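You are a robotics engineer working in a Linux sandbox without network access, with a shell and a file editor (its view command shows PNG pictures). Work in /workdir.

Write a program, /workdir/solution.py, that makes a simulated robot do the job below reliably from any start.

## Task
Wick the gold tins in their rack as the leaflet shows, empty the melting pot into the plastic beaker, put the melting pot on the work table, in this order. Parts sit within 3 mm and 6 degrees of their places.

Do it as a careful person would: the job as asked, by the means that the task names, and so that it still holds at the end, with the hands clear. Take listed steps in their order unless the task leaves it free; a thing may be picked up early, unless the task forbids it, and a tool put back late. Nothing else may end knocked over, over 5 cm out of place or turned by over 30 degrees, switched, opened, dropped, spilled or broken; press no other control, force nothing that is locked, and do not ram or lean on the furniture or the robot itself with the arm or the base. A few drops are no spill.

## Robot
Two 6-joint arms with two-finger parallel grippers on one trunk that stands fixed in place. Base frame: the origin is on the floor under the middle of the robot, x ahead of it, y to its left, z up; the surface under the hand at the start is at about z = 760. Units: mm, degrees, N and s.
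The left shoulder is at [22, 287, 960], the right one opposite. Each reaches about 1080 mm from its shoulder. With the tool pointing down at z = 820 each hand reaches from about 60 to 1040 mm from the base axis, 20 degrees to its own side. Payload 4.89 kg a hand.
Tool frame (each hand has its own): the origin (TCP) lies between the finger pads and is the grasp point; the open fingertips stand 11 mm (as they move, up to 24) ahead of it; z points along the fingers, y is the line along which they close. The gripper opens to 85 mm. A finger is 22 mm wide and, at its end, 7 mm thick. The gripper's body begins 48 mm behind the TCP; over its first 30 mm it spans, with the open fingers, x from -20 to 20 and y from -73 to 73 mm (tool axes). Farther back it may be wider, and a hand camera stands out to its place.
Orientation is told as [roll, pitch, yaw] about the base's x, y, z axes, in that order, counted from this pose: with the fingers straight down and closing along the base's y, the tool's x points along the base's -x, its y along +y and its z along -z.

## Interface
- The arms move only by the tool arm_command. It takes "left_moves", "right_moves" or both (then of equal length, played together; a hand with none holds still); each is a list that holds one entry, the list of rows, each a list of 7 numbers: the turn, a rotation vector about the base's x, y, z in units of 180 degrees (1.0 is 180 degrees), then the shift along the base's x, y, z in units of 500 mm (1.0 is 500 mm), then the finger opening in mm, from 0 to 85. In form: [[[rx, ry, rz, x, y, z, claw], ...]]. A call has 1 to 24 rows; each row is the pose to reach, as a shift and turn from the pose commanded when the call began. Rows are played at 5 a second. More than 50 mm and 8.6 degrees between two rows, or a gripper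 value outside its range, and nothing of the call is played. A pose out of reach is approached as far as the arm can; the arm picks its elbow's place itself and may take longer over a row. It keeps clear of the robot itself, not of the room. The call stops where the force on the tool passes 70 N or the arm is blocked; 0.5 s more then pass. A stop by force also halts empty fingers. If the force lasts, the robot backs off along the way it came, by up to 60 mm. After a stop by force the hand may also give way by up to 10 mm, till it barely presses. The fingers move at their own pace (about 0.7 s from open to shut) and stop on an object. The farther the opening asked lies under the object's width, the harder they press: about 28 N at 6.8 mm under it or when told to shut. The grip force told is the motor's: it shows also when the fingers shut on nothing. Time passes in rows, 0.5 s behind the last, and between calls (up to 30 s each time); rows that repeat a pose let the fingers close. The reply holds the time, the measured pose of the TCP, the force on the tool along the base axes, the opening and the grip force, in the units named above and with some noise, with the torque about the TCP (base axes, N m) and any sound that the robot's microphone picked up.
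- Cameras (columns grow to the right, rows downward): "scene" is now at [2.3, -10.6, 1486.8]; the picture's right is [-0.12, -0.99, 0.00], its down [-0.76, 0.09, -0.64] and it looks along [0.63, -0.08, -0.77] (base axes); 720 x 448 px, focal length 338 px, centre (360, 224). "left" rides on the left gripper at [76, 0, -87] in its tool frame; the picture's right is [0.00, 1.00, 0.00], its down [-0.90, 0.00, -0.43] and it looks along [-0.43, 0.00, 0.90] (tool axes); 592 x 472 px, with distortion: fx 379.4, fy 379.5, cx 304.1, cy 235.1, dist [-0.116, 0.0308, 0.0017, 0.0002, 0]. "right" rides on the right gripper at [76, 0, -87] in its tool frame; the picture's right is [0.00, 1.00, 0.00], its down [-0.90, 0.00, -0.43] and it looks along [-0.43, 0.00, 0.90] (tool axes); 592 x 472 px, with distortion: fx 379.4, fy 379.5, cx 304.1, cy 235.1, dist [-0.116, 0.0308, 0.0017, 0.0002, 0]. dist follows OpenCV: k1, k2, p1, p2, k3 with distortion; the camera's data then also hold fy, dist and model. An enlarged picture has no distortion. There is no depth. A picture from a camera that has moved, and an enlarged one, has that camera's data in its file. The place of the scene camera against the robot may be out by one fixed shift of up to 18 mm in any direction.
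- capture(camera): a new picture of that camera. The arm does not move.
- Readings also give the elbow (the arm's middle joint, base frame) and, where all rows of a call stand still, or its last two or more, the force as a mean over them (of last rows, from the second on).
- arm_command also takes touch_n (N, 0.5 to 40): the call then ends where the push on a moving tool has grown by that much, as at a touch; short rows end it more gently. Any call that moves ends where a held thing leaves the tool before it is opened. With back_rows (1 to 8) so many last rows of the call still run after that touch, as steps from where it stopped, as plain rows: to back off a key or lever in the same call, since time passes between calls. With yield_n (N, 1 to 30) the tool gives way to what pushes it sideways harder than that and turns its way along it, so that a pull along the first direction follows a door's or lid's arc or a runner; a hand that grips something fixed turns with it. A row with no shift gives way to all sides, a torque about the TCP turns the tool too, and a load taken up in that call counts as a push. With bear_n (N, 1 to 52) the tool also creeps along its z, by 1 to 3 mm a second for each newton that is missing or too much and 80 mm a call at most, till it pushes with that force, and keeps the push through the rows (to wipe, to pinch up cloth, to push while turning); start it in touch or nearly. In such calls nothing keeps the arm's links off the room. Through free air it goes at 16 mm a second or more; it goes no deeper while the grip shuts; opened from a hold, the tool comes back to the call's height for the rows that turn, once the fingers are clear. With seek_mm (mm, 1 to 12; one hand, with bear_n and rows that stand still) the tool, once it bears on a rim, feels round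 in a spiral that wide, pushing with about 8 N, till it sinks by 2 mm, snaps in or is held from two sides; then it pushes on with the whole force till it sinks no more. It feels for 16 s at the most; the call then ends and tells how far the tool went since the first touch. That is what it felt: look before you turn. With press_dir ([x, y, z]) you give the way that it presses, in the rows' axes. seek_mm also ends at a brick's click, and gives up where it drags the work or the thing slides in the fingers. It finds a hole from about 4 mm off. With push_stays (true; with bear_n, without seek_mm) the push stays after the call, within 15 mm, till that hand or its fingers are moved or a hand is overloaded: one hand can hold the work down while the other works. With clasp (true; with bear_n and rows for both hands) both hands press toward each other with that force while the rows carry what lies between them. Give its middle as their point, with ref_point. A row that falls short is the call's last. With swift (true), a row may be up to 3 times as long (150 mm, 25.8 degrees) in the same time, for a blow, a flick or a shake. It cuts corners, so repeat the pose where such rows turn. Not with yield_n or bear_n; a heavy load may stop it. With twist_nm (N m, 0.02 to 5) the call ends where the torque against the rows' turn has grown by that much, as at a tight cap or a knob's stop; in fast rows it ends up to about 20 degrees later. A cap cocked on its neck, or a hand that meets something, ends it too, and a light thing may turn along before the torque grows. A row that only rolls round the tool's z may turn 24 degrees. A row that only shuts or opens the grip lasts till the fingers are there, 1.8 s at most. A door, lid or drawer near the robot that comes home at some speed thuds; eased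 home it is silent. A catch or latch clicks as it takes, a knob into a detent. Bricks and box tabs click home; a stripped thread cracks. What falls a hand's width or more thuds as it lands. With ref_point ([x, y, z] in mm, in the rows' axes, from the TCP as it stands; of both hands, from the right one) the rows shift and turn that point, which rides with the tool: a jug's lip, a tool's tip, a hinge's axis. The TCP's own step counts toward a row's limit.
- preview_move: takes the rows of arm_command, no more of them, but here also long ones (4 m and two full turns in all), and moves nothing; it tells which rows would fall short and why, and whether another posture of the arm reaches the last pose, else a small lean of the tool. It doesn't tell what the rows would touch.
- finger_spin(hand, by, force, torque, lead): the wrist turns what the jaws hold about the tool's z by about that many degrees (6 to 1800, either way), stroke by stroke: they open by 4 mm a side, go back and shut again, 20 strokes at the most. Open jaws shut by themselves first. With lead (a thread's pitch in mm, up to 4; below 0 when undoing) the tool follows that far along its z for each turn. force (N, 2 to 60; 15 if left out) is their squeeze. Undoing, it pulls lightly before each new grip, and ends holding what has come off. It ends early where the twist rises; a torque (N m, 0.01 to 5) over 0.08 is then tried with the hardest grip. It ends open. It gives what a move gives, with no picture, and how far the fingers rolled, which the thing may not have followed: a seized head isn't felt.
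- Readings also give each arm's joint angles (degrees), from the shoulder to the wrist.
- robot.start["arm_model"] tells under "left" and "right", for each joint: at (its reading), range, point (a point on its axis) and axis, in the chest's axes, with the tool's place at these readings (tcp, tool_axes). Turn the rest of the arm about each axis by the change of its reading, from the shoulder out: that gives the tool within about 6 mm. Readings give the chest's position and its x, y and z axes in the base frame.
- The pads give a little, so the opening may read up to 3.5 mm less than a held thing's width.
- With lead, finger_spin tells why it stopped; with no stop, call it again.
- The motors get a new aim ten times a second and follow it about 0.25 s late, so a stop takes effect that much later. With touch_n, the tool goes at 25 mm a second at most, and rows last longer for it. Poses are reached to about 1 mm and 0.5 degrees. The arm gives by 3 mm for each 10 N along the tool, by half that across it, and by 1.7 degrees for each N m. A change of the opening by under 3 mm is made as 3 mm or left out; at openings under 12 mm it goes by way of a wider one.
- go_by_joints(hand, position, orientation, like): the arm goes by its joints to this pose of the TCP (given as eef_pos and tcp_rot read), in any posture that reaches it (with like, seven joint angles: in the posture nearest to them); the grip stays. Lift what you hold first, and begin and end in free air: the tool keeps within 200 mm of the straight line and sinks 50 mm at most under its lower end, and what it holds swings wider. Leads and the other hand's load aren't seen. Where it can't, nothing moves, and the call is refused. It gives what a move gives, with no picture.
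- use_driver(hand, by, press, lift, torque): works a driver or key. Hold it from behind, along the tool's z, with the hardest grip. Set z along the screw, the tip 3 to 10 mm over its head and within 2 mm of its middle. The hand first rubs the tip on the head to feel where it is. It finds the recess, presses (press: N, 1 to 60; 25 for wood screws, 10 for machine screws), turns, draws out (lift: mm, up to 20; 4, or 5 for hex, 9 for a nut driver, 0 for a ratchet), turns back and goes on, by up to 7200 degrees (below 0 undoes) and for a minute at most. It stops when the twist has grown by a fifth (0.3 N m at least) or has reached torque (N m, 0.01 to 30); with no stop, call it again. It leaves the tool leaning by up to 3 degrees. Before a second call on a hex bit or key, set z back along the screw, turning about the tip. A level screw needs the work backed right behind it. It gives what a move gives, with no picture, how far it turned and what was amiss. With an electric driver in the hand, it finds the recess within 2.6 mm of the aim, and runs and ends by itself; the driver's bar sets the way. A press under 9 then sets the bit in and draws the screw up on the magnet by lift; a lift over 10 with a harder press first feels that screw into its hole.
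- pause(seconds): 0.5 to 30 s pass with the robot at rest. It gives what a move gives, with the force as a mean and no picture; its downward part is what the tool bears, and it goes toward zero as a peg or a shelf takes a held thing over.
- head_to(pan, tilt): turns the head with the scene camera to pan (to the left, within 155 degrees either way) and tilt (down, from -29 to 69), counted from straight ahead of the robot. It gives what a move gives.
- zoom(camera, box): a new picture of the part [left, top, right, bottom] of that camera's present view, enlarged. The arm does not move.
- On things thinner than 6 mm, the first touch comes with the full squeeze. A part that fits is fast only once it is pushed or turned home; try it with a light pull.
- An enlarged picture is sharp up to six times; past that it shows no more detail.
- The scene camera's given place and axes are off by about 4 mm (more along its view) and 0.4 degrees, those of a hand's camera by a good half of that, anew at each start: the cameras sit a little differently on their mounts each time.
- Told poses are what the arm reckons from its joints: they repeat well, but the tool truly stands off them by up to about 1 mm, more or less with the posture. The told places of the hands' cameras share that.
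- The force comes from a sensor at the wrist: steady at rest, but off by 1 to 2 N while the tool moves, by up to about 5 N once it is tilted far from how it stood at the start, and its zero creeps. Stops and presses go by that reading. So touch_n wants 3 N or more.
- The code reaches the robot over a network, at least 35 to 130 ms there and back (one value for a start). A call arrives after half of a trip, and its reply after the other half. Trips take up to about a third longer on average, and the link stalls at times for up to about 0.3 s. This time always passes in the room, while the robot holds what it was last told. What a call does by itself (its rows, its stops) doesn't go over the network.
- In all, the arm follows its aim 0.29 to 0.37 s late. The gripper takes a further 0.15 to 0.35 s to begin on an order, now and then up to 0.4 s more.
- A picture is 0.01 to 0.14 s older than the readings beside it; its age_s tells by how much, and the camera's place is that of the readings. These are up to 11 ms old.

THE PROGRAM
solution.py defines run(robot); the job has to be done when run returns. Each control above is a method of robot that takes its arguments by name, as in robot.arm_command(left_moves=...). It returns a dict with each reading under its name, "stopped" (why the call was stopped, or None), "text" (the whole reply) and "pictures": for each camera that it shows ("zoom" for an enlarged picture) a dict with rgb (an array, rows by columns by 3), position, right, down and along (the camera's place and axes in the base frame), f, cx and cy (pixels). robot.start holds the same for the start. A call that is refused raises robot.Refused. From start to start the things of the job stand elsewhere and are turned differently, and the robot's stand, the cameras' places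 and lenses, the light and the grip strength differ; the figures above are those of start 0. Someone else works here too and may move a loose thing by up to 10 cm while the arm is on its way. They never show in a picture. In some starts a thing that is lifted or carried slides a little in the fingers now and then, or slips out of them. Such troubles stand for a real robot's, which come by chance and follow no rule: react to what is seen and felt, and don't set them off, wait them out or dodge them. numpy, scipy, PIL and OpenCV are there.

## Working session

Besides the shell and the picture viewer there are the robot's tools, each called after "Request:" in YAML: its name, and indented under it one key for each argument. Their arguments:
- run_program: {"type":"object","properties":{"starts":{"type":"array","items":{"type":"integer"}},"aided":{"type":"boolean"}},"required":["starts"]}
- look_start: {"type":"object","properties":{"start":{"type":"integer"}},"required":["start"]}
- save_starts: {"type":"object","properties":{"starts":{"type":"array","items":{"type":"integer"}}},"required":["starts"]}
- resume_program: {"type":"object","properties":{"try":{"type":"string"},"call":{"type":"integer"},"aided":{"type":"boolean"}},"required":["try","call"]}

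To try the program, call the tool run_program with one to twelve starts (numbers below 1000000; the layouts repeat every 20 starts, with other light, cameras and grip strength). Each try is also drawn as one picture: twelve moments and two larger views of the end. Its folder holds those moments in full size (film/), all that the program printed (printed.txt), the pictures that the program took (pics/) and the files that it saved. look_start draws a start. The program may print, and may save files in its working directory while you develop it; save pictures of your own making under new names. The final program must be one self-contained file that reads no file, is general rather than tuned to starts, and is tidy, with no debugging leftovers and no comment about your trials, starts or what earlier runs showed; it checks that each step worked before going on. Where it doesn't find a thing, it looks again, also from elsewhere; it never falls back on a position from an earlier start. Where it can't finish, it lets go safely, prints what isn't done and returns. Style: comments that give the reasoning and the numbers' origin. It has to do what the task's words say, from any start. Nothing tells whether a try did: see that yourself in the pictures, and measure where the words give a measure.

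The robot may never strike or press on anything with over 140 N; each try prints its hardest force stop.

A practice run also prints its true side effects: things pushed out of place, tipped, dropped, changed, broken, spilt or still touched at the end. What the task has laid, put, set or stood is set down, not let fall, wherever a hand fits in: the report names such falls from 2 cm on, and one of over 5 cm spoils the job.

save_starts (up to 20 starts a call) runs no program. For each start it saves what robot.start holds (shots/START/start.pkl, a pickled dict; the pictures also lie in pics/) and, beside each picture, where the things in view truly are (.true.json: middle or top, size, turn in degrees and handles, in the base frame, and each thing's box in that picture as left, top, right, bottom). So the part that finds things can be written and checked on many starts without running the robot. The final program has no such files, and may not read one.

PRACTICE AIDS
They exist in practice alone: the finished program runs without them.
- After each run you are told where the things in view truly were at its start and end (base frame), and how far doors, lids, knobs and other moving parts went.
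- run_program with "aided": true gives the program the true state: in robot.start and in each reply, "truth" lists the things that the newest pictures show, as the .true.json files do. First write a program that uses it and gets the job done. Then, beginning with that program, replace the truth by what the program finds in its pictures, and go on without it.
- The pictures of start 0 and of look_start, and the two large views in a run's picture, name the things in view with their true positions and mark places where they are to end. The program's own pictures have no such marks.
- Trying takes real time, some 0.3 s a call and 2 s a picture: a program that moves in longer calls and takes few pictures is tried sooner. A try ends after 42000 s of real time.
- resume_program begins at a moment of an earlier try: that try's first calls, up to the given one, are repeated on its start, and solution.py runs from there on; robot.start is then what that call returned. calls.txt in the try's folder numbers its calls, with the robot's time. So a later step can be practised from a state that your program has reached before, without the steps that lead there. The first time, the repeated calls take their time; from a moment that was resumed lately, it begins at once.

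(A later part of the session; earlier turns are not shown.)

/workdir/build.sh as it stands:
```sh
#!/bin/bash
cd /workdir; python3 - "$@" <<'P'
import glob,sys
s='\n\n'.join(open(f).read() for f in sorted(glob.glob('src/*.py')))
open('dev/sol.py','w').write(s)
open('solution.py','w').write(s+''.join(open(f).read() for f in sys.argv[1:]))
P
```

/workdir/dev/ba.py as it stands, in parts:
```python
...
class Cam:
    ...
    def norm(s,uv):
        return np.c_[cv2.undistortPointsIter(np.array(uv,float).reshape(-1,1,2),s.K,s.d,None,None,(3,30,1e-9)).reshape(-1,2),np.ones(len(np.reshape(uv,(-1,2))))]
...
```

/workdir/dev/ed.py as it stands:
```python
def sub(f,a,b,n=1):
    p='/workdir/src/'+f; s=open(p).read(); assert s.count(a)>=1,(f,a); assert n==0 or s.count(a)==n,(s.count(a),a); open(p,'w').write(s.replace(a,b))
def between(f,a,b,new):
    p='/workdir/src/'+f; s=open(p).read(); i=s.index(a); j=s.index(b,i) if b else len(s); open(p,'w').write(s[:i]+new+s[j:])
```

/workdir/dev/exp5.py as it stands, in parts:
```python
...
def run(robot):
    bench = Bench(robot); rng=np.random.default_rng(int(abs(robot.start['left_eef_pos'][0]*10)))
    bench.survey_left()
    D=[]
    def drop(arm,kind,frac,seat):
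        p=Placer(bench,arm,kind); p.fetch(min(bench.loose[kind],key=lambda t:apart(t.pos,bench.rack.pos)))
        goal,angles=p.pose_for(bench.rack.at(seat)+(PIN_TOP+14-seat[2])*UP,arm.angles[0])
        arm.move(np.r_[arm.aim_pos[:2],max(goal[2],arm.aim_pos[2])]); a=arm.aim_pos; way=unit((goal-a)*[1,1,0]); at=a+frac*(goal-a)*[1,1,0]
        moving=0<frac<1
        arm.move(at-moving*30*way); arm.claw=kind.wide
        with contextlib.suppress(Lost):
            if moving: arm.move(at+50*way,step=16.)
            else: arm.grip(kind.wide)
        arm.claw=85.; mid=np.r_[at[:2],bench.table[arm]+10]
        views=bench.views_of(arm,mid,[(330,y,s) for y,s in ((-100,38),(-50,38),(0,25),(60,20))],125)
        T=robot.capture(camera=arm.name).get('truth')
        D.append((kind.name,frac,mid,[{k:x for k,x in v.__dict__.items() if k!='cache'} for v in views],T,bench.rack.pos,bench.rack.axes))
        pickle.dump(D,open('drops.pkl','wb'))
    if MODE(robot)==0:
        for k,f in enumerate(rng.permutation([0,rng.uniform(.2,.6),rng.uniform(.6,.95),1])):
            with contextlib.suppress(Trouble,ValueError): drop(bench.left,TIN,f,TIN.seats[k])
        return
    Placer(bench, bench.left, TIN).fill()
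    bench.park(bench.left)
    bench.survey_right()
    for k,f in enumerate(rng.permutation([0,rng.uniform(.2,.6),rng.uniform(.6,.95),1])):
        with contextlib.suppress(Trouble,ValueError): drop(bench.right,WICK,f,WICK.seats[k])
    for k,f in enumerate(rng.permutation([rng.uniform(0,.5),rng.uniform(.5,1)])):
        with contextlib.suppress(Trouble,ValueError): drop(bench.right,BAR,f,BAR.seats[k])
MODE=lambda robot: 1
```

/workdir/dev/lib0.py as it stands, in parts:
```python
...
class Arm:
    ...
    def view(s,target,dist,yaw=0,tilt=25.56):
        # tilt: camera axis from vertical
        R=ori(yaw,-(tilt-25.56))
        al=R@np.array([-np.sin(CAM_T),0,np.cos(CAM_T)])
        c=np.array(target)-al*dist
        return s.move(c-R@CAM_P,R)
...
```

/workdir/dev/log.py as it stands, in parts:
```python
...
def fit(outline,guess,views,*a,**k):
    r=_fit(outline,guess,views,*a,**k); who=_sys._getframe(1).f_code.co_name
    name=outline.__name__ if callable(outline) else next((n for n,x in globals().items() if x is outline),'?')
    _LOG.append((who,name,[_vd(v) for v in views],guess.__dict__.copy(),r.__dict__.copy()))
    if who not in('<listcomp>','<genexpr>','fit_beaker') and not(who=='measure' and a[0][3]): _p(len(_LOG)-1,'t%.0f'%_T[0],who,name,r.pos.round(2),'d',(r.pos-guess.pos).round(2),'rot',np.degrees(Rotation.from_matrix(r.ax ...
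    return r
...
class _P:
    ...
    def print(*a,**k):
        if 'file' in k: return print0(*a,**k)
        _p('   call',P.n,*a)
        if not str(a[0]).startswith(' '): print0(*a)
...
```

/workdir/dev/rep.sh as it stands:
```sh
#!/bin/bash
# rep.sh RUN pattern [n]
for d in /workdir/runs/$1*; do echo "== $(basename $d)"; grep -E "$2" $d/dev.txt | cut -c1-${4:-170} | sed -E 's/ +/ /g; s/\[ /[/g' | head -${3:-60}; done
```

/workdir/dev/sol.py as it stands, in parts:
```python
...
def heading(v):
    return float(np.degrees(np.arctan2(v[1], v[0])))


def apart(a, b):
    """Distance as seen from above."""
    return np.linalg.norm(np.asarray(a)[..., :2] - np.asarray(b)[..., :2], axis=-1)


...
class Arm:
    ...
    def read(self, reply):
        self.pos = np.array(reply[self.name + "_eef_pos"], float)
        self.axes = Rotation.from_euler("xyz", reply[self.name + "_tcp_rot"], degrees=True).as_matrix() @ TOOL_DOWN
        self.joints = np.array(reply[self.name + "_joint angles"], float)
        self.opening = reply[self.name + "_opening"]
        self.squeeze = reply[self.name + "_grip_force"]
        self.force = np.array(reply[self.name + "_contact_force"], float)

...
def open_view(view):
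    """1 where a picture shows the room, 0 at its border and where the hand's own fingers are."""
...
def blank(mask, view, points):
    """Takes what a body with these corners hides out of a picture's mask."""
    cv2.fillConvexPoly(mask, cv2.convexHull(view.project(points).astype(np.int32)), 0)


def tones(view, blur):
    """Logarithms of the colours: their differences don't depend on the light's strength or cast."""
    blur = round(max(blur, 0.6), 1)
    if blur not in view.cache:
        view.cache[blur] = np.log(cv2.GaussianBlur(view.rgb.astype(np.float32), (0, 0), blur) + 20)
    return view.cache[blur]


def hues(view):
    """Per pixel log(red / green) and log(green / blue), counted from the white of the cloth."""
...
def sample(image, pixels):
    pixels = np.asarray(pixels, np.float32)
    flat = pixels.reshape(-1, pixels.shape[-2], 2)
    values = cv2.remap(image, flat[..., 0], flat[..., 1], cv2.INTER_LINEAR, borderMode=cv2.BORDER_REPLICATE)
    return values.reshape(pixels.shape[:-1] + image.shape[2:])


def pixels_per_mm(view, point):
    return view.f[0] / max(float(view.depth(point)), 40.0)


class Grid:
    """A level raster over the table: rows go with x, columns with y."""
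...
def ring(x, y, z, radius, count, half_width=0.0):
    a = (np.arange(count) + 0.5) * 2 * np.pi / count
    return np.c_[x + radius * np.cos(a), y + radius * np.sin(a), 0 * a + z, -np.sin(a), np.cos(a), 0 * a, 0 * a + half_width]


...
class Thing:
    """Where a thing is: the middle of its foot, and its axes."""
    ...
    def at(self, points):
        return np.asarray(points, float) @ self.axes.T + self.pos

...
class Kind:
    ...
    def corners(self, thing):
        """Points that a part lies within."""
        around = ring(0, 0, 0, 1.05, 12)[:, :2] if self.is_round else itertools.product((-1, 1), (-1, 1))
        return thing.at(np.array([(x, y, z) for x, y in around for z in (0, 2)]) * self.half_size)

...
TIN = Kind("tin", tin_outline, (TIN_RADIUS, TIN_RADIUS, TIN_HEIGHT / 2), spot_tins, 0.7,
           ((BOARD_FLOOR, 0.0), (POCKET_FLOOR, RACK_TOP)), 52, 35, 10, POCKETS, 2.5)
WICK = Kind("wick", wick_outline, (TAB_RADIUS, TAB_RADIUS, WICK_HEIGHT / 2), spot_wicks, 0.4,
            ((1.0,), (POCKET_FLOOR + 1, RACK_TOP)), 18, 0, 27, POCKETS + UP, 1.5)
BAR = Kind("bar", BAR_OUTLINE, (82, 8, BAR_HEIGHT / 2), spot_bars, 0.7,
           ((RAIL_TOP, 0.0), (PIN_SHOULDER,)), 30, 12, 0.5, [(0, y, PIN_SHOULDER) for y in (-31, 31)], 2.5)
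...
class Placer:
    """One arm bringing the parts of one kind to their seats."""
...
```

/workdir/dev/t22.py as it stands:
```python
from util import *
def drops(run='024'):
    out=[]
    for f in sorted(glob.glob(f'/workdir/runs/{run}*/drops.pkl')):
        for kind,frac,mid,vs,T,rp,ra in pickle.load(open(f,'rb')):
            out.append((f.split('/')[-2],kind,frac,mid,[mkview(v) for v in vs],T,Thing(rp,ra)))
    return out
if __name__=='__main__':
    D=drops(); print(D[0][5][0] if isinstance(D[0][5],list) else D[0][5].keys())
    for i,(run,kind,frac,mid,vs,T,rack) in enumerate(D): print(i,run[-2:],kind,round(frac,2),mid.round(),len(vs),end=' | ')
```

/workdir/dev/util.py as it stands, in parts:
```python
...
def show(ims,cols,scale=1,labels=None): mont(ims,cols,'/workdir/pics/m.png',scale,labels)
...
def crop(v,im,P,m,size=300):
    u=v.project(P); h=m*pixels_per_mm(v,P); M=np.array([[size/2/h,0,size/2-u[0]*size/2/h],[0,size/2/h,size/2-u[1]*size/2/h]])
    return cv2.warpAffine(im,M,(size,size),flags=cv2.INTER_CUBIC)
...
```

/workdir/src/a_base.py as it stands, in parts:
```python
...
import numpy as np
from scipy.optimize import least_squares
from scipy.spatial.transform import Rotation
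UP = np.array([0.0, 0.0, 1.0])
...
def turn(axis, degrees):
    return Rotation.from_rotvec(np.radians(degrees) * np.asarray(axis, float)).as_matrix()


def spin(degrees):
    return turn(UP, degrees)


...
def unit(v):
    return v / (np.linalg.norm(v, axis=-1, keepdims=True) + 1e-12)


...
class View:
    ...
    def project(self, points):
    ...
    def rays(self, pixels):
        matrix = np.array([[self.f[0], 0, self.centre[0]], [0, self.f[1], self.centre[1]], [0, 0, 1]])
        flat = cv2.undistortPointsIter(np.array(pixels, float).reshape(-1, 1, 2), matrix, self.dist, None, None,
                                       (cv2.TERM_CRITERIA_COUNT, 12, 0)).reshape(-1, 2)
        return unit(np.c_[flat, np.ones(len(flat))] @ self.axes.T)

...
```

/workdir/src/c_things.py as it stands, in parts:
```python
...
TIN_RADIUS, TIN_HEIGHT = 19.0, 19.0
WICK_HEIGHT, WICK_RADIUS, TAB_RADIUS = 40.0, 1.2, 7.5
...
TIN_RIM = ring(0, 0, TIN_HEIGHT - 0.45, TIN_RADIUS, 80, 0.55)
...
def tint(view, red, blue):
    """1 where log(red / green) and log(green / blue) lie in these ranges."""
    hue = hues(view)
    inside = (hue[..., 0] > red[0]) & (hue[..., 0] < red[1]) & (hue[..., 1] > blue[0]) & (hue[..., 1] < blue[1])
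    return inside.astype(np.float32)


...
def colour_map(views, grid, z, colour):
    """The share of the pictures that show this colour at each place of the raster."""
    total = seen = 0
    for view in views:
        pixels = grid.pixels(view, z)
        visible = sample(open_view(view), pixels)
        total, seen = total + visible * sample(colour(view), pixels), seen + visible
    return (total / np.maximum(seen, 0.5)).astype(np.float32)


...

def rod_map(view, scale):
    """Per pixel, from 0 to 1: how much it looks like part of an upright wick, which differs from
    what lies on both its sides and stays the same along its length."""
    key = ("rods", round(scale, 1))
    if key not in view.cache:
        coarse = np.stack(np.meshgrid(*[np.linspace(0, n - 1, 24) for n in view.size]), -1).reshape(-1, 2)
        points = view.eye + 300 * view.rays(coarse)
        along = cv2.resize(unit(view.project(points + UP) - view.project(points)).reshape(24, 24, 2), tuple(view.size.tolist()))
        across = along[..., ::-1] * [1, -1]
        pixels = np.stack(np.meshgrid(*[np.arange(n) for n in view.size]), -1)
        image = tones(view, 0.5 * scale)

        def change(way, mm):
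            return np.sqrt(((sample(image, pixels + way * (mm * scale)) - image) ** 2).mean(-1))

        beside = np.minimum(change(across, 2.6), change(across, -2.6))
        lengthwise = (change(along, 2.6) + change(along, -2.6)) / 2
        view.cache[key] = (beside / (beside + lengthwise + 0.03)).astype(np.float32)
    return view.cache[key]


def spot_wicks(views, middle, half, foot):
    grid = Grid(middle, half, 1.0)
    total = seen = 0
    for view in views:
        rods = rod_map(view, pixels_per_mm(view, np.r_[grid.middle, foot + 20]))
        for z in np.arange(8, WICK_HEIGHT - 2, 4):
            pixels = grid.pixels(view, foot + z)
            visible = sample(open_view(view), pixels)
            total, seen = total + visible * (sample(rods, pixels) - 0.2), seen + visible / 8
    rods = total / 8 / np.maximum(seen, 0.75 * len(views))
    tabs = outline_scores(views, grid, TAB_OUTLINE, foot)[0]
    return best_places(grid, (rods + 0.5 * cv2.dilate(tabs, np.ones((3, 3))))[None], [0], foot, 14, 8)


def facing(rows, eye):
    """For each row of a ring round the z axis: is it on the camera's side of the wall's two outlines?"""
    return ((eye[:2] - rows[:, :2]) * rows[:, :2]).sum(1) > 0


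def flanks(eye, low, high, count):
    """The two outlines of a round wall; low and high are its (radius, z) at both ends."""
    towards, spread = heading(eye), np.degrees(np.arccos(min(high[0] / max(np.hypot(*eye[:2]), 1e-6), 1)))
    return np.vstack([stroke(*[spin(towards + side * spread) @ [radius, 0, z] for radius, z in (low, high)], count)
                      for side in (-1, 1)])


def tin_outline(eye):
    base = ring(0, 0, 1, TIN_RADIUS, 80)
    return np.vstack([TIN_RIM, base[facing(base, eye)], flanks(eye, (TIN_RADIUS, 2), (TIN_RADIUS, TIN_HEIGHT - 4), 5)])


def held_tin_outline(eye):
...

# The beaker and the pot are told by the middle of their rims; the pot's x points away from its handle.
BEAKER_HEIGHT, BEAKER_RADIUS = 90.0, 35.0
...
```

View /workdir/pics/m.png

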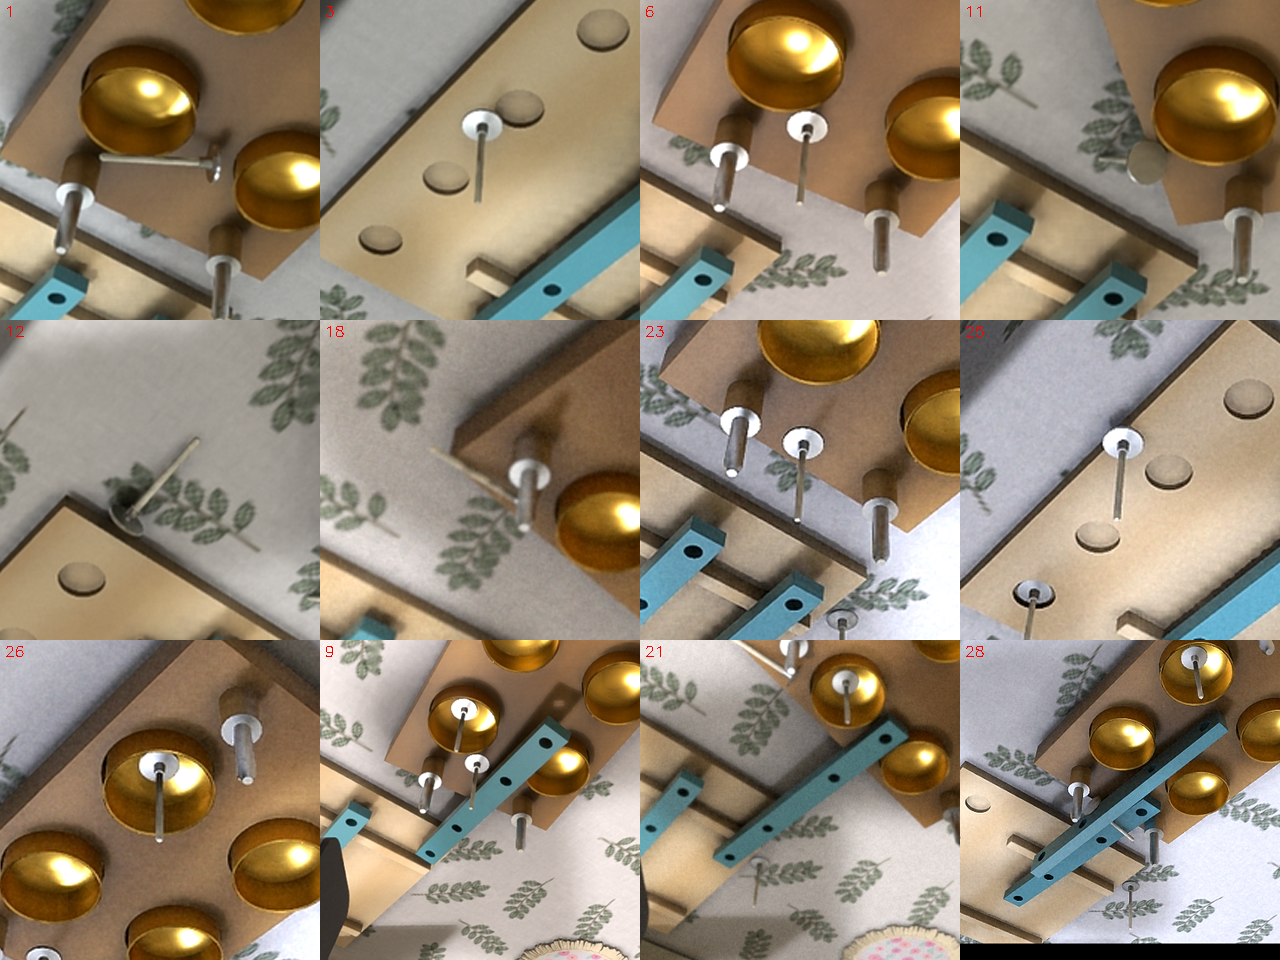

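```bash
cd /workdir
sed -i 's/^MODE=lambda robot: 1/MODE=lambda robot: 0/; s/rng.permutation(\[0,rng.uniform(.2,.6),rng.uniform(.6,.95),1\])):\n            with//' dev/exp5.py; python3 - <<'P'
s=open('/workdir/dev/exp5.py').read()
s=s.replace("""for k,f in enumerate(rng.permutation([0,rng.uniform(.2,.6),rng.uniform(.6,.95),1])):
            with""","""for k,f in enumerate(rng.permutation([rng.uniform(.15,.45),rng.uniform(.45,.7),rng.uniform(.7,.95),1])):
            with""")
open('/workdir/dev/exp5.py','w').write(s)
P
./build.sh dev/exp5.py dev/log.py; dev/rep.sh 024 "put|tipped|lost|Trouble:|STOP" 12 120 | grep -vE "high (-?[0-2]\.)"
```

```text
== 024_start14
== 024_start15
 call 54 t123 STOP stopped in row 7 (left hand): the held thing left the tool; the commanded pose is now the measured 
 call 54 lost the left hand lost its load [475. -38.4 844.9]
 call 89 lost the fingers missed a tin [393.3 223.5 867.1]
 call 195 t387 STOP stopped in row 5 (right hand): the held thing left the tool; the commanded pose is now the measure
== 024_start16
 call 28 t85 STOP stopped in row 10 (left hand): the held thing left the tool; the commanded pose is now the measured 
 call 28 lost the left hand lost its load [481.4 46.4 867.1]
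== 024_start17
== 024_start18
== 024_start19
 call 141 t289 STOP stopped in row 6 (right hand): the held thing left the tool; the commanded pose is now the measure
 call 165 t333 STOP stopped in row 6 (right hand): the held thing left the tool; the commanded pose is now the measure
```

Request:
run_program:
  starts: [40,41,42,43,45]
  aided: true

```text
start 40: the program ran to its end; ended at 216 s after 97 calls; force stops 0; side effects: none; picture: runs/025_start40/film.png
truly, at the start (base frame, mm): wicking rack middle [471.0, -126.0, 790.0], turned 137.0 degrees; gold tealight tin middle [491.0, 116.0, 773.0], turned -90.0 degrees; gold tealight tin middle [512.0, 23.0, 773.0], turned -125.0 degrees; gold tealight tin middle [432.0, 132.0, 773.0], turned -157.0 degrees; gold tealight tin middle [419.0, 44.0, 773.0], turned -90.0 degrees; tabbed wick middle [540.0, -317.0, 780.0], turned -88.0 degrees; tabbed wick middle [359.0, -425.0, 780.0], turned -7.0 degrees; tabbed wick middle [362.0, -381.0, 780.0], turned 40.0 degrees; tabbed wick middle [360.0, -296.0, 780.0], turned 105.0 degrees; wick bar middle [455.0, -335.0, 779.0], turned -90.0 degrees; wick bar middle [505.0, -335.0, 779.0], turned -90.0 degrees; melting pot middle [760.0, 220.0, 864.0], turned -110.0 degrees; plastic beaker middle [740.0, 40.0, 816.0], turned 63.0 degrees; work table top [765.0, -422.0, 760.0], turned -90.0 degrees; wick board middle [450.0, -335.0, 767.0], turned -90.0 degrees; tin board middle [455.0, 80.0, 764.0], turned -90.0 degrees
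truly, at the end (base frame, mm): wicking rack middle [471.0, -126.0, 790.0], turned 137.0 degrees; gold tealight tin middle [483.0, 103.0, 773.0], turned -90.0 degrees; gold tealight tin middle [515.0, -52.0, 769.0], turned -127.0 degrees; gold tealight tin middle [424.0, -16.0, 779.0], turned -97.0 degrees; gold tealight tin middle [469.0, -83.0, 785.0], turned -92.0 degrees; tabbed wick middle [540.0, -317.0, 780.0], turned -88.0 degrees; tabbed wick middle [359.0, -425.0, 780.0], turned -7.0 degrees; tabbed wick middle [362.0, -381.0, 780.0], turned 40.0 degrees; tabbed wick middle [360.0, -296.0, 780.0], turned 105.0 degrees; wick bar middle [455.0, -335.0, 779.0], turned -90.0 degrees; wick bar middle [505.0, -335.0, 779.0], turned -90.0 degrees; melting pot middle [760.0, 220.0, 864.0], turned -110.0 degrees; plastic beaker middle [740.0, 40.0, 816.0], turned 63.0 degrees; work table top [765.0, -422.0, 760.0], turned -90.0 degrees; tin board middle [455.0, 80.0, 764.0], turned -90.0 degrees; wick board middle [450.0, -335.0, 767.0], turned -90.0 degrees
truly, parts that move: power strip switch turns from -12 (shut) to 12 (open) degrees: 12 at the start, 12 to 12 on the way, 12 at the end; heat dial turns from 0 (shut) to 180 (open) degrees: 0 at the start, 0 to 0 on the way, 0 at the end

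start 41: the program ran to its end; ended at 185 s after 80 calls; force stops 0; side effects: none; picture: runs/025_start41/film.png
truly, at the start (base frame, mm): wicking rack middle [647.0, 95.0, 790.0], turned 89.0 degrees; gold tealight tin middle [611.0, 324.0, 773.0], turned -95.0 degrees; gold tealight tin middle [605.0, 253.0, 773.0], turned -95.0 degrees; gold tealight tin middle [538.0, 313.0, 773.0], turned -79.0 degrees; gold tealight tin middle [525.0, 251.0, 773.0], turned -136.0 degrees; tabbed wick middle [461.0, -204.0, 780.0], turned 43.0 degrees; tabbed wick middle [517.0, -111.0, 784.0], turned -88.0 degrees; tabbed wick middle [462.0, -66.0, 780.0], turned -106.0 degrees; tabbed wick middle [461.0, -127.0, 780.0], turned -45.0 degrees; wick bar middle [578.0, -131.0, 779.0], turned -88.0 degrees; wick bar middle [628.0, -129.0, 779.0], turned -88.0 degrees; melting pot middle [882.0, 424.0, 864.0], turned -109.0 degrees; plastic beaker middle [794.0, 250.0, 816.0], turned 132.0 degrees; work table top [865.0, -222.0, 760.0], turned -90.0 degrees; tin board middle [572.0, 291.0, 764.0], turned -95.0 degrees; power strip switch middle [719.0, 563.0, 790.0], turned to 12.0 degrees (shut -12.0, open 12.0)
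truly, at the end (base frame, mm): wicking rack middle [647.0, 95.0, 790.0], turned 89.0 degrees; gold tealight tin middle [609.0, 145.0, 799.0], turned -15.0 degrees; gold tealight tin middle [677.0, 64.0, 781.0], turned -90.0 degrees; gold tealight tin middle [556.0, 265.0, 773.0], turned -74.0 degrees; gold tealight tin middle [521.0, 249.0, 773.0], turned -137.0 degrees; tabbed wick middle [461.0, -204.0, 780.0], turned 43.0 degrees; tabbed wick middle [517.0, -111.0, 784.0], turned -88.0 degrees; tabbed wick middle [462.0, -66.0, 780.0], turned -106.0 degrees; tabbed wick middle [461.0, -127.0, 780.0], turned -45.0 degrees; wick bar middle [578.0, -131.0, 779.0], turned -88.0 degrees; wick bar middle [628.0, -129.0, 779.0], turned -88.0 degrees; melting pot middle [882.0, 424.0, 864.0], turned -109.0 degrees; plastic beaker middle [794.0, 250.0, 816.0], turned 132.0 degrees; work table top [865.0, -222.0, 760.0], turned -90.0 degrees; tin board middle [572.0, 291.0, 764.0], turned -95.0 degrees; paper tissue middle [773.0, 113.0, 762.0], its own corners [[795.0, 158.0, 760.0], [791.0, 159.0, 761.0], [790.0, 159.0, 761.0], [794.0, 157.0, 762.0]], 29% lying open
truly, parts that move: power strip switch turns from -12 (shut) to 12 (open) degrees: 12 at the start, 12 to 12 on the way, 12 at the end; heat dial turns from 0 (shut) to 180 (open) degrees: 0 at the start, 0 to 0 on the way, 0 at the end

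start 42: the program ran to its end; ended at 196 s after 84 calls; force stops 0; side effects: none; picture: runs/025_start42/film.png
truly, at the start (base frame, mm): wicking rack middle [457.0, -124.0, 790.0], turned -77.0 degrees; gold tealight tin middle [482.0, 117.0, 773.0], turned -7.0 degrees; gold tealight tin middle [484.0, 30.0, 773.0], turned -35.0 degrees; gold tealight tin middle [403.0, 113.0, 773.0], turned -93.0 degrees; gold tealight tin middle [400.0, 41.0, 773.0], turned -93.0 degrees; tabbed wick middle [360.0, -401.0, 780.0], turned -155.0 degrees; tabbed wick middle [361.0, -346.0, 780.0], turned 150.0 degrees; tabbed wick middle [541.0, -310.0, 780.0], turned 57.0 degrees; tabbed wick middle [541.0, -419.0, 780.0], turned -138.0 degrees; wick bar middle [455.0, -335.0, 779.0], turned -90.0 degrees; wick bar middle [505.0, -335.0, 779.0], turned -90.0 degrees; melting pot middle [793.0, 225.0, 864.0], turned -103.0 degrees; plastic beaker middle [602.0, 47.0, 805.0], turned -24.0 degrees; work table top [765.0, -423.0, 760.0], turned -90.0 degrees; wick board middle [450.0, -335.0, 767.0], turned -90.0 degrees; tin board middle [437.0, 75.0, 764.0], turned -93.0 degrees
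truly, at the end (base frame, mm): wicking rack middle [457.0, -124.0, 790.0], turned -77.0 degrees; gold tealight tin middle [483.0, 117.0, 773.0], turned -18.0 degrees; gold tealight tin middle [493.0, -147.0, 781.0], turned -38.0 degrees; gold tealight tin middle [419.0, -32.0, 791.0], turned -112.0 degrees; gold tealight tin middle [424.0, -13.0, 775.0], turned -86.0 degrees; tabbed wick middle [360.0, -401.0, 780.0], turned -155.0 degrees; tabbed wick middle [361.0, -346.0, 780.0], turned 150.0 degrees; tabbed wick middle [541.0, -310.0, 780.0], turned 57.0 degrees; tabbed wick middle [541.0, -419.0, 780.0], turned -138.0 degrees; wick bar middle [455.0, -335.0, 779.0], turned -90.0 degrees; wick bar middle [505.0, -335.0, 779.0], turned -90.0 degrees; melting pot middle [793.0, 225.0, 864.0], turned -103.0 degrees; plastic beaker middle [602.0, 47.0, 805.0], turned -24.0 degrees; work table top [765.0, -423.0, 760.0], turned -90.0 degrees; tin board middle [437.0, 75.0, 764.0], turned -93.0 degrees; wick board middle [450.0, -335.0, 767.0], turned -90.0 degrees
truly, parts that move: power strip switch turns from -12 (shut) to 12 (open) degrees: 12 at the start, 12 to 12 on the way, 12 at the end

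start 43: the program ran to its end; ended at 195 s after 83 calls; force stops 0; side effects: none; picture: runs/025_start43/film.png
truly, at the start (base frame, mm): wicking rack middle [443.0, -15.0, 790.0], turned -89.0 degrees; gold tealight tin middle [443.0, 227.0, 773.0], turned -85.0 degrees; gold tealight tin middle [449.0, 155.0, 773.0], turned -85.0 degrees; gold tealight tin middle [372.0, 221.0, 773.0], turned -85.0 degrees; gold tealight tin middle [359.0, 156.0, 773.0], turned 22.0 degrees; tabbed wick middle [310.0, -272.0, 780.0], turned 96.0 degrees; tabbed wick middle [328.0, -317.0, 780.0], turned -135.0 degrees; tabbed wick middle [360.0, -251.0, 784.0], turned -89.0 degrees; tabbed wick middle [361.0, -295.0, 784.0], turned -89.0 degrees; wick bar middle [420.0, -228.0, 779.0], turned -89.0 degrees; wick bar middle [470.0, -228.0, 779.0], turned -89.0 degrees; melting pot middle [750.0, 332.0, 864.0], turned -100.0 degrees; plastic beaker middle [590.0, 139.0, 805.0], turned -131.0 degrees; work table top [715.0, -323.0, 760.0], turned -90.0 degrees; wood slice coaster middle [697.0, 164.0, 765.0], turned -54.0 degrees
truly, at the end (base frame, mm): wicking rack middle [443.0, -15.0, 790.0], turned -89.0 degrees; gold tealight tin middle [417.0, -56.0, 789.0], turned -83.0 degrees; gold tealight tin middle [425.0, 174.0, 773.0], turned -85.0 degrees; gold tealight tin middle [399.0, 126.0, 796.0], turned -81.0 degrees; gold tealight tin middle [399.0, 123.0, 776.0], turned 57.0 degrees; tabbed wick middle [310.0, -272.0, 780.0], turned 96.0 degrees; tabbed wick middle [328.0, -317.0, 780.0], turned -135.0 degrees; tabbed wick middle [360.0, -251.0, 784.0], turned -89.0 degrees; tabbed wick middle [361.0, -295.0, 784.0], turned -89.0 degrees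; wick bar middle [420.0, -228.0, 779.0], turned -89.0 degrees; wick bar middle [470.0, -228.0, 779.0], turned -89.0 degrees; plastic beaker middle [590.0, 139.0, 805.0], turned -131.0 degrees; work table top [715.0, -323.0, 760.0], turned -90.0 degrees; tin board middle [410.0, 188.0, 764.0], turned -85.0 degrees; paper tissue middle [623.0, 13.0, 762.0], its own corners [[645.0, 58.0, 760.0], [641.0, 59.0, 761.0], [640.0, 59.0, 761.0], [644.0, 57.0, 762.0]], 29% lying open; paper tissue middle [624.0, -2.0, 765.0], its own corners [[638.0, 46.0, 762.0], [634.0, 46.0, 762.0], [634.0, 46.0, 763.0], [638.0, 45.0, 764.0]], 28% lying open
truly, parts that move: power strip switch turns from -12 (shut) to 12 (open) degrees: 12 at the start, 12 to 12 on the way, 12 at the end

start 45: the program ran to its end; ended at 213 s after 96 calls; force stops 0; side effects: none; picture: runs/025_start45/film.png
truly, at the start (base frame, mm): wicking rack middle [404.0, 29.0, 790.0], turned 48.0 degrees; gold tealight tin middle [443.0, 273.0, 773.0], turned -88.0 degrees; gold tealight tin middle [445.0, 201.0, 773.0], turned -88.0 degrees; gold tealight tin middle [351.0, 274.0, 773.0], turned -61.0 degrees; gold tealight tin middle [373.0, 199.0, 773.0], turned -88.0 degrees; tabbed wick middle [307.0, -102.0, 780.0], turned -157.0 degrees; tabbed wick middle [488.0, -174.0, 780.0], turned 11.0 degrees; tabbed wick middle [345.0, -207.0, 784.0], turned -90.0 degrees; tabbed wick middle [345.0, -251.0, 784.0], turned -90.0 degrees; wick bar middle [405.0, -185.0, 779.0], turned -90.0 degrees; wick bar middle [455.0, -185.0, 779.0], turned -90.0 degrees; melting pot middle [713.0, 373.0, 864.0], turned -110.0 degrees; plastic beaker middle [528.0, 195.0, 805.0], turned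 103.0 degrees; work table top [715.0, -272.0, 760.0], turned -90.0 degrees; heat dial middle [717.0, 298.0, 782.0], turned to 0.0 degrees (shut 0.0, open 180.0); tin board middle [408.0, 236.0, 764.0], turned -88.0 degrees
truly, at the end (base frame, mm): wicking rack middle [404.0, 29.0, 790.0], turned 48.0 degrees; gold tealight tin middle [428.0, 241.0, 773.0], turned -96.0 degrees; gold tealight tin middle [446.0, 30.0, 787.0], turned -91.0 degrees; gold tealight tin middle [374.0, 192.0, 773.0], turned -73.0 degrees; gold tealight tin middle [395.0, 25.0, 789.0], turned -87.0 degrees; tabbed wick middle [307.0, -102.0, 780.0], turned -157.0 degrees; tabbed wick middle [488.0, -174.0, 780.0], turned 11.0 degrees; tabbed wick middle [345.0, -207.0, 784.0], turned -90.0 degrees; tabbed wick middle [345.0, -251.0, 784.0], turned -90.0 degrees; wick bar middle [405.0, -185.0, 779.0], turned -90.0 degrees; wick bar middle [455.0, -185.0, 779.0], turned -90.0 degrees; plastic beaker middle [528.0, 195.0, 805.0], turned 103.0 degrees; work table top [715.0, -272.0, 760.0], turned -90.0 degrees; tin board middle [408.0, 236.0, 764.0], turned -88.0 degrees; wicking leaflet middle [523.0, -531.0, 893.0], turned -90.0 degrees; paper tissue middle [623.0, 63.0, 762.0], its own corners [[645.0, 108.0, 760.0], [641.0, 109.0, 761.0], [640.0, 109.0, 761.0], [644.0, 107.0, 762.0]], 29% lying open
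truly, parts that move: heat dial turns from 0 (shut) to 180 (open) degrees: 0 at the start, 0 to 0 on the way, 0 at the end; power strip switch turns from -12 (shut) to 12 (open) degrees: 12 at the start, 12 to 12 on the way, 12 at the end
```

```bash
cd /workdir; cd dev; python3 - <<'P'
from t22 import *
D=drops('025'); ims=[]; lab=[]
for i,(run,kind,frac,mid,vs,T,rack) in enumerate(D):
    c=[t for t in T if kind in t['name'].split()[-1]]; t=min(c,key=lambda t:apart(t['centre'],mid))
    print(i,t['centre'],t['tilt'],end=' | ')
    if t['tilt']>3:
        v=vs[1]; ims.append(crop(v,np.clip(v.rgb*1.15,0,255).astype(np.uint8),np.array(t['centre']),55,280)); lab.append(str(i))
show(ims,4,1,lab)
P
```

```text
0 [515.0, -52.0, 769.0] 0 | 1 [469.0, -83.0, 785.0] 14 | 2 [515.0, -52.0, 769.0] 0 | 3 [469.0, -83.0, 785.0] 14 | 4 [677.0, 64.0, 781.0] 0 | 5 [609.0, 145.0, 799.0] 92 | 6 [556.0, 265.0, 773.0] 0 | 7 [493.0, -147.0, 781.0] 0 | 8 [428.0, -12.0, 775.0] 21 | 9 [419.0, -32.0, 791.0] 5 | 10 [401.0, 122.0, 776.0] 8 | 11 [417.0, -56.0, 789.0] 0 | 12 [399.0, 123.0, 776.0] 8 | 13 [395.0, 25.0, 789.0] 0 | 14 [446.0, 30.0, 787.0] 19 | 15 [428.0, 241.0, 773.0] 0 | 16 [374.0, 192.0, 773.0] 0 | 
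```

View /workdir/pics/m.png

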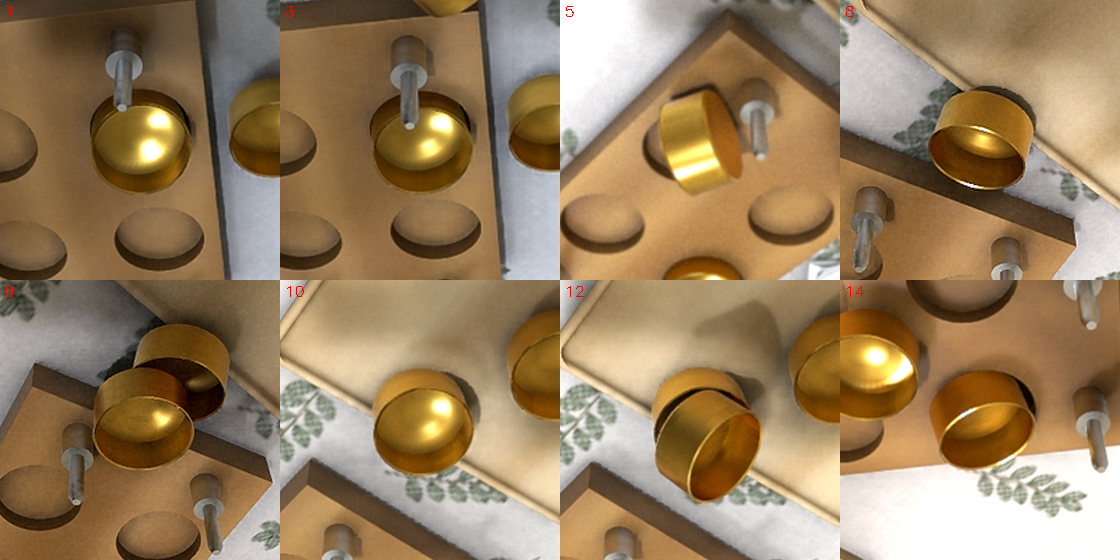

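```bash
cd /workdir
cd dev; python3 - <<'P'
from ed import *
between('c_things.py','def rod_map(','def spot_wicks(','''def rod_map(view, scale, along=None):
    """Per pixel, from 0 to 1: how much it looks like part of a wick, which differs from what lies on both
    its sides and stays the same along its length. along is its direction in the picture, else it is upright."""
    if along is None:
        coarse = np.stack(np.meshgrid(*[np.linspace(0, n - 1, 24) for n in view.size]), -1).reshape(-1, 2)
        points = view.eye + 300 * view.rays(coarse)
        along = cv2.resize(unit(view.project(points + UP) - view.project(points)).reshape(24, 24, 2), tuple(view.size.tolist()))
    across = along[..., ::-1] * [1, -1]
    pixels = np.stack(np.meshgrid(*[np.arange(n) for n in view.size]), -1)
    image = tones(view, 0.5 * scale)

    def change(way, mm):
        return np.sqrt(((sample(image, pixels + way * (mm * scale)) - image) ** 2).mean(-1))

    beside = np.minimum(change(across, 2.6), change(across, -2.6))
    lengthwise = (change(along, 2.6) + change(along, -2.6)) / 2
    return (beside / (beside + lengthwise + 0.03)).astype(np.float32)


''')
sub('c_things.py','''def tin_outline(eye):
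    base = ring(0, 0, 1, TIN_RADIUS, 80)
    return np.vstack([TIN_RIM, base[facing(base, eye)], flanks(eye, (TIN_RADIUS, 2), (TIN_RADIUS, TIN_HEIGHT - 4), 5)])
''','''def tin_outline(eye):
    base = ring(0, 0, 1, TIN_RADIUS, 80)
    return np.vstack([TIN_RIM[facing(TIN_RIM, eye) | (eye[2] > TIN_HEIGHT)], base[facing(base, eye) | (eye[2] < 0)],
                      flanks(eye, (TIN_RADIUS, 2), (TIN_RADIUS, TIN_HEIGHT - 4), 5)])
''')
sub('c_things.py','''# The beaker and the pot are told by''','''# A part that has been dropped may lie in any way. These searches give poses to start a fit from.

def colour_space(views, middle, half, table, cell, colour):
    """The share of the pictures that show a colour, for each point of a raster up to 66 mm over the table."""
    grid, levels = Grid(middle, half, cell), table + np.arange(1, 66, cell)
    shares = np.array([colour_map(views, grid, z, colour) for z in levels])
    return np.array([np.dstack([grid.xy, np.full(grid.xy.shape[:2], z)]) for z in levels]), shares


def pointing(middle, axis, height):
    """A round part of this height with its middle at a place, and its top along an axis."""
    axes = Rotation.align_vectors([axis], [UP])[0].as_matrix()
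    return Thing(middle - axes[:, 2] * height / 2, axes)


def fallen_tins(views, middle, half, table):
    points, shares = colour_space(views, middle, half, table, 3.0, gold)
    fullness = ndimage.gaussian_filter(shares ** 3, 2.7, mode="constant")
    peaks = (fullness == ndimage.maximum_filter(fullness, 7)) & (fullness > 0.25)
    axes = [UP] + [spin(way) @ turn([0, 1, 0], tilt) @ UP for tilt, step in ((18, 60), (40, 45), (90, 24)) for way in range(0, 360, step)]
    return [pointing(point, axis, TIN_HEIGHT) for point in points[peaks][np.argsort(-fullness[peaks])][:3] for axis in axes]


def fallen_bars(views, middle, half, table):
    points, shares = colour_space(views, middle, half + 80, table, 2.0, teal)
    labels, count = ndimage.label(shares > 0.85)
    guesses = []
    for label in np.argsort(-np.bincount(labels.ravel())[1:])[:2] + 1:
        blob = points[labels == label]
        along = np.linalg.svd(blob - blob.mean(0), full_matrices=False)[2][0]
        axes = spin(heading(along)) @ turn([0, 1, 0], -np.degrees(np.arcsin(along[2])))
        reach = (blob - blob.mean(0)) @ along  # either end may be hidden
        guesses += [Thing(blob.mean(0) + shift * along + z * axes[:, 2], axes)
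                    for shift in (reach.min() + 82, reach.max() - 82) for z in (-8, -4, 0)]
    return guesses


def fallen_wicks(views, middle, half, table):
    """Short straight rods that all pictures agree on; long ones are edges of boards."""
    def rods(view):
        if "rods" not in view.cache:
            scale = pixels_per_mm(view, np.r_[middle[:2], table + 20])
            view.cache["rods"] = np.max([rod_map(view, scale, spin(way)[:2, 0]) for way in range(0, 180, 15)], 0)
        return view.cache["rods"]

    cell = 1.25
    points, shares = colour_space(views, middle, half, table, cell, rods)
    peaks = shares == ndimage.maximum_filter(shares, 3)
    marks = points[peaks][np.argsort(-shares[peaks])[:1500]]
    first, second = np.nonzero(np.triu(np.abs(np.linalg.norm(marks[:, None] - marks, axis=-1) - 23) < 7))
    middles, axes = (marks[first] + marks[second]) / 2, unit(marks[second] - marks[first])

    def strength(steps):
        places = (middles[:, None] + axes[:, None] * steps[:, None] - points[0, 0, 0]) / cell
        return ndimage.map_coordinates(shares, np.moveaxis(places[..., [2, 0, 1]], -1, 0), order=1).mean(1)

    scores = strength(np.arange(-14, 15, 2)) - 0.5 * np.maximum(strength(np.arange(28, 41, 3)), strength(-np.arange(28, 41, 3)))
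    scores[np.abs(axes[:, 2]) > 0.97] = 0  # pins and upright wicks
    guesses = []
    for _ in range(8 if len(scores) else 0):
        best = np.argmax(scores)
        guesses += [pointing(middles[best] + shift * axis, axis, WICK_HEIGHT) for axis in (axes[best], -axes[best]) for shift in (-7, -2, 3)]
        scores[np.linalg.norm(middles - middles[best], axis=1) < 15] = -1
    return guesses


# The beaker and the pot are told by''')
sub('c_things.py','''        total, seen = total + visible * sample(colour(view), pixels), seen + visible
    return (total / np.maximum(seen, 0.5))''','''        total, seen = total + visible * sample(colour(view), pixels), seen + visible
    return (total / np.maximum(seen, len(views) / 2))''')
sub('c_things.py','''    hue = hues(view)
    inside = (hue[..., 0] > red[0]) & (hue[..., 0] < red[1]) & (hue[..., 1] > blue[0]) & (hue[..., 1] < blue[1])
    return inside.astype(np.float32)
''','''    if (red, blue) not in view.cache:
        view.cache[red, blue] = cv2.inRange(hues(view), (red[0], blue[0]), (red[1], blue[1])).astype(np.float32) / 255
    return view.cache[red, blue]
''')
sub('a_base.py','from scipy.optimize','from scipy import ndimage\nfrom scipy.optimize')
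P
cd ..; ./build.sh dev/log.py; cd dev; cat > t23.py <<'P'
from t22 import *
import sys,time
K={'tin':(TIN,fallen_tins),'wick':(WICK,fallen_wicks),'bar':(BAR,fallen_bars)}
def tthing(t,kind):
    return Thing(np.array(t['centre'])-kind.half_size[2]*UP,spin(t['yaw']))
def test(run,name,ids=None):
    kind,fn=K[name]; D=drops(run); ims=[]
    for i,(r,k,frac,mid,vs,T,rack) in enumerate(D):
        if k!=name or (ids and i not in ids): continue
        c=[t for t in T if k in t['name'].split()[-1]]
        odd=[t for t in c if t['tilt']>2 and apart(t['centre'],mid)<110]
        if not odd and not ids: continue
        t0=time.time()
        for v in vs:
            for t in c:
                if t not in odd and kind is not WICK and t['tilt']<3: blank(open_view(v),v,kind.corners(tthing(t,kind)))
        G=fn(vs,mid,115,760.); t1=time.time()
        R=[fit(kind.outline,g,vs,(4,4,4,10,10,10),(5,2.5,1.2,.8)) for g in G]
        for x in R: x.pos0=x.pos; x.mid=x.at(kind.half_size[2]*UP)
        out=[]
        for x in sorted(R,key=lambda x:-x.support):
            if all(np.linalg.norm(x.mid-y.mid)>12 for y in out): out.append(x)
        print(i,'%.1f+%.1fs'%(t1-t0,time.time()-t1),[(t['centre'],t['tilt']) for t in odd],'->',[(x.mid.round(0).tolist(),round(x.tilt),round(x.support,2)) for x in out[:3]])
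if __name__=='__main__':
    test(sys.argv[1],sys.argv[2],[int(a) for a in sys.argv[3:]])
P
(python3 t23.py 025 tin; python3 t23.py 024 bar) > /tmp/a.txt 2>&1 & python3 t23.py 024 wick; wait; cat /tmp/a.txt
```

```text
1 3.1+4.7s [([390.0, -67.0, 792.0], 76)] -> [([339.0, -148.0, 757.0], 84, 0.56), ([414.0, -145.0, 763.0], 103, 0.51), ([357.0, -145.0, 760.0], 88, 0.48)]
2 3.0+4.7s [([390.0, -67.0, 792.0], 76)] -> [([290.0, -146.0, 764.0], 97, 0.62), ([448.0, -162.0, 768.0], 146, 0.5), ([396.0, -156.0, 775.0], 54, 0.49)]
11 2.9+4.9s [([471.0, -11.0, 774.0], 131)] -> [([389.0, -44.0, 766.0], 89, 0.65), ([446.0, -58.0, 774.0], 47, 0.63), ([498.0, -60.0, 767.0], 109, 0.56)]
12 3.0+5.0s [([390.0, -17.0, 764.0], 100), ([471.0, -11.0, 774.0], 131)] -> [([501.0, -100.0, 764.0], 79, 0.62), ([446.0, -105.0, 773.0], 52, 0.53), ([443.0, 81.0, 776.0], 45, 0.47)]
14 3.2+5.0s [([390.0, -17.0, 764.0], 100), ([471.0, -11.0, 774.0], 131)] -> [([390.0, -25.0, 766.0], 111, 0.57), ([521.0, 98.0, 765.0], 123, 0.55), ([457.0, -14.0, 818.0], 126, 0.49)]
18 3.1+5.1s [([488.0, 43.0, 784.0], 101)] -> [([423.0, 188.0, 762.0], 101, 0.52), ([545.0, -44.0, 762.0], 91, 0.5), ([410.0, 173.0, 806.0], 26, 0.5)]
20 2.9+4.9s [([488.0, 43.0, 784.0], 101)] -> [([642.0, 98.0, 814.0], 20, 0.58), ([443.0, -42.0, 766.0], 106, 0.53), ([650.0, 100.0, 802.0], 23, 0.51)]
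1 0.2+3.3s [([469.0, -83.0, 785.0], 14)] -> [([464.0, -85.0, 793.0], 27, 0.42)]
2 0.2+3.1s [([469.0, -83.0, 785.0], 14)] -> [([461.0, -88.0, 792.0], 89, 0.33)]
3 0.2+6.6s [([424.0, -16.0, 779.0], 90), ([469.0, -83.0, 785.0], 14)] -> [([423.0, -16.0, 779.0], 90, 0.81), ([466.0, -84.0, 792.0], 12, 0.45), ([462.0, -83.0, 803.0], 86, 0.35)]
5 0.2+3.5s [([609.0, 145.0, 799.0], 92)] -> [([610.0, 149.0, 798.0], 30, 0.43)]
6 0.2+0.0s [([609.0, 145.0, 799.0], 92)] -> []
8 0.2+3.5s [([428.0, -12.0, 775.0], 21)] -> [([426.0, -13.0, 774.0], 20, 0.6)]
9 0.2+3.6s [([419.0, -32.0, 791.0], 5), ([424.0, -13.0, 775.0], 19)] -> [([420.0, -32.0, 790.0], 5, 0.94)]
10 0.2+3.4s [([401.0, 122.0, 776.0], 8)] -> [([397.0, 119.0, 786.0], 15, 0.44)]
12 0.2+3.5s [([399.0, 126.0, 796.0], 41), ([399.0, 123.0, 776.0], 8)] -> [([399.0, 126.0, 796.0], 42, 0.86)]
14 0.2+3.3s [([446.0, 30.0, 787.0], 19)] -> [([446.0, 30.0, 786.0], 18, 0.94)]
9 0.5+1.1s [([457.0, -89.0, 787.0], 15)] -> [([459.0, -90.0, 787.0], 15, 0.93), ([458.0, -104.0, 700.0], 90, 0.28), ([454.0, -106.0, 860.0], 91, 0.26)]
10 0.5+1.1s [([406.0, -180.0, 779.0], 4), ([457.0, -89.0, 787.0], 15)] -> [([408.0, -181.0, 779.0], 4, 0.96), ([459.0, -90.0, 787.0], 16, 0.94), ([465.0, -150.0, 776.0], 16, 0.52)]
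15 0.4+1.2s [([461.0, -100.0, 778.0], 5)] -> [([461.0, -100.0, 778.0], 5, 0.94), ([385.0, -174.0, 763.0], 6, 0.2), ([546.0, -174.0, 769.0], 13, 0.19)]
16 0.5+1.2s [([460.0, -101.0, 778.0], 5), ([485.0, -66.0, 780.0], 4)] -> [([475.0, -122.0, 781.0], 20, 0.29), ([473.0, 25.0, 837.0], 22, 0.29), ([467.0, -107.0, 776.0], 17, 0.26)]
21 0.5+0.6s [([565.0, -22.0, 782.0], 3)] -> [([565.0, -22.0, 781.0], 3, 0.8)]
22 0.5+1.4s [([518.0, -96.0, 778.0], 5), ([565.0, -22.0, 782.0], 3)] -> [([519.0, -96.0, 776.0], 5, 0.8), ([565.0, -22.0, 781.0], 3, 0.79), ([563.0, -57.0, 779.0], 3, 0.51)]
27 0.5+1.1s [([521.0, -105.0, 781.0], 3)] -> [([520.0, -104.0, 781.0], 4, 0.98), ([519.0, -128.0, 779.0], 4, 0.55), ([537.0, -45.0, 726.0], 73, 0.37)]
28 0.5+1.3s [([502.0, -29.0, 795.0], 84)] -> [([520.0, -111.0, 780.0], 4, 0.67), ([519.0, -139.0, 779.0], 4, 0.59), ([502.0, -29.0, 795.0], 31, 0.54)]
31 0.5+1.2s [([479.0, -91.0, 786.0], 8)] -> [([478.0, -91.0, 786.0], 8, 0.86), ([564.0, -132.0, 759.0], 10, 0.2), ([402.0, -128.0, 760.0], 20, 0.16)]
32 0.4+1.1s [([479.0, -91.0, 786.0], 8)] -> [([479.0, -91.0, 787.0], 8, 0.96), ([477.0, -103.0, 785.0], 8, 0.62), ([407.0, -41.0, 765.0], 7, 0.24)]
```

```bash
cd /workdir; cd dev; python3 - <<'P'
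from t22 import *
D=drops(); ims=[]
for i,c in ((1,(390,-67,792)),(12,(390,-17,764)),(18,(488,43,784))):
    run,kind,frac,mid,vs,T,rack=D[i]
    fallen_wicks(vs,mid,115,760.)
    for v in vs: ims.append(crop(v,np.clip(v.rgb*1.15,0,255).astype(np.uint8),np.array(c,float),45,200))
    for v in vs: ims.append(crop(v,np.dstack([(v.cache['rods']*300).clip(0,255).astype(np.uint8)]*3),np.array(c,float),45,200))
show(ims,8,1)
P
```

```text
(no output)
```

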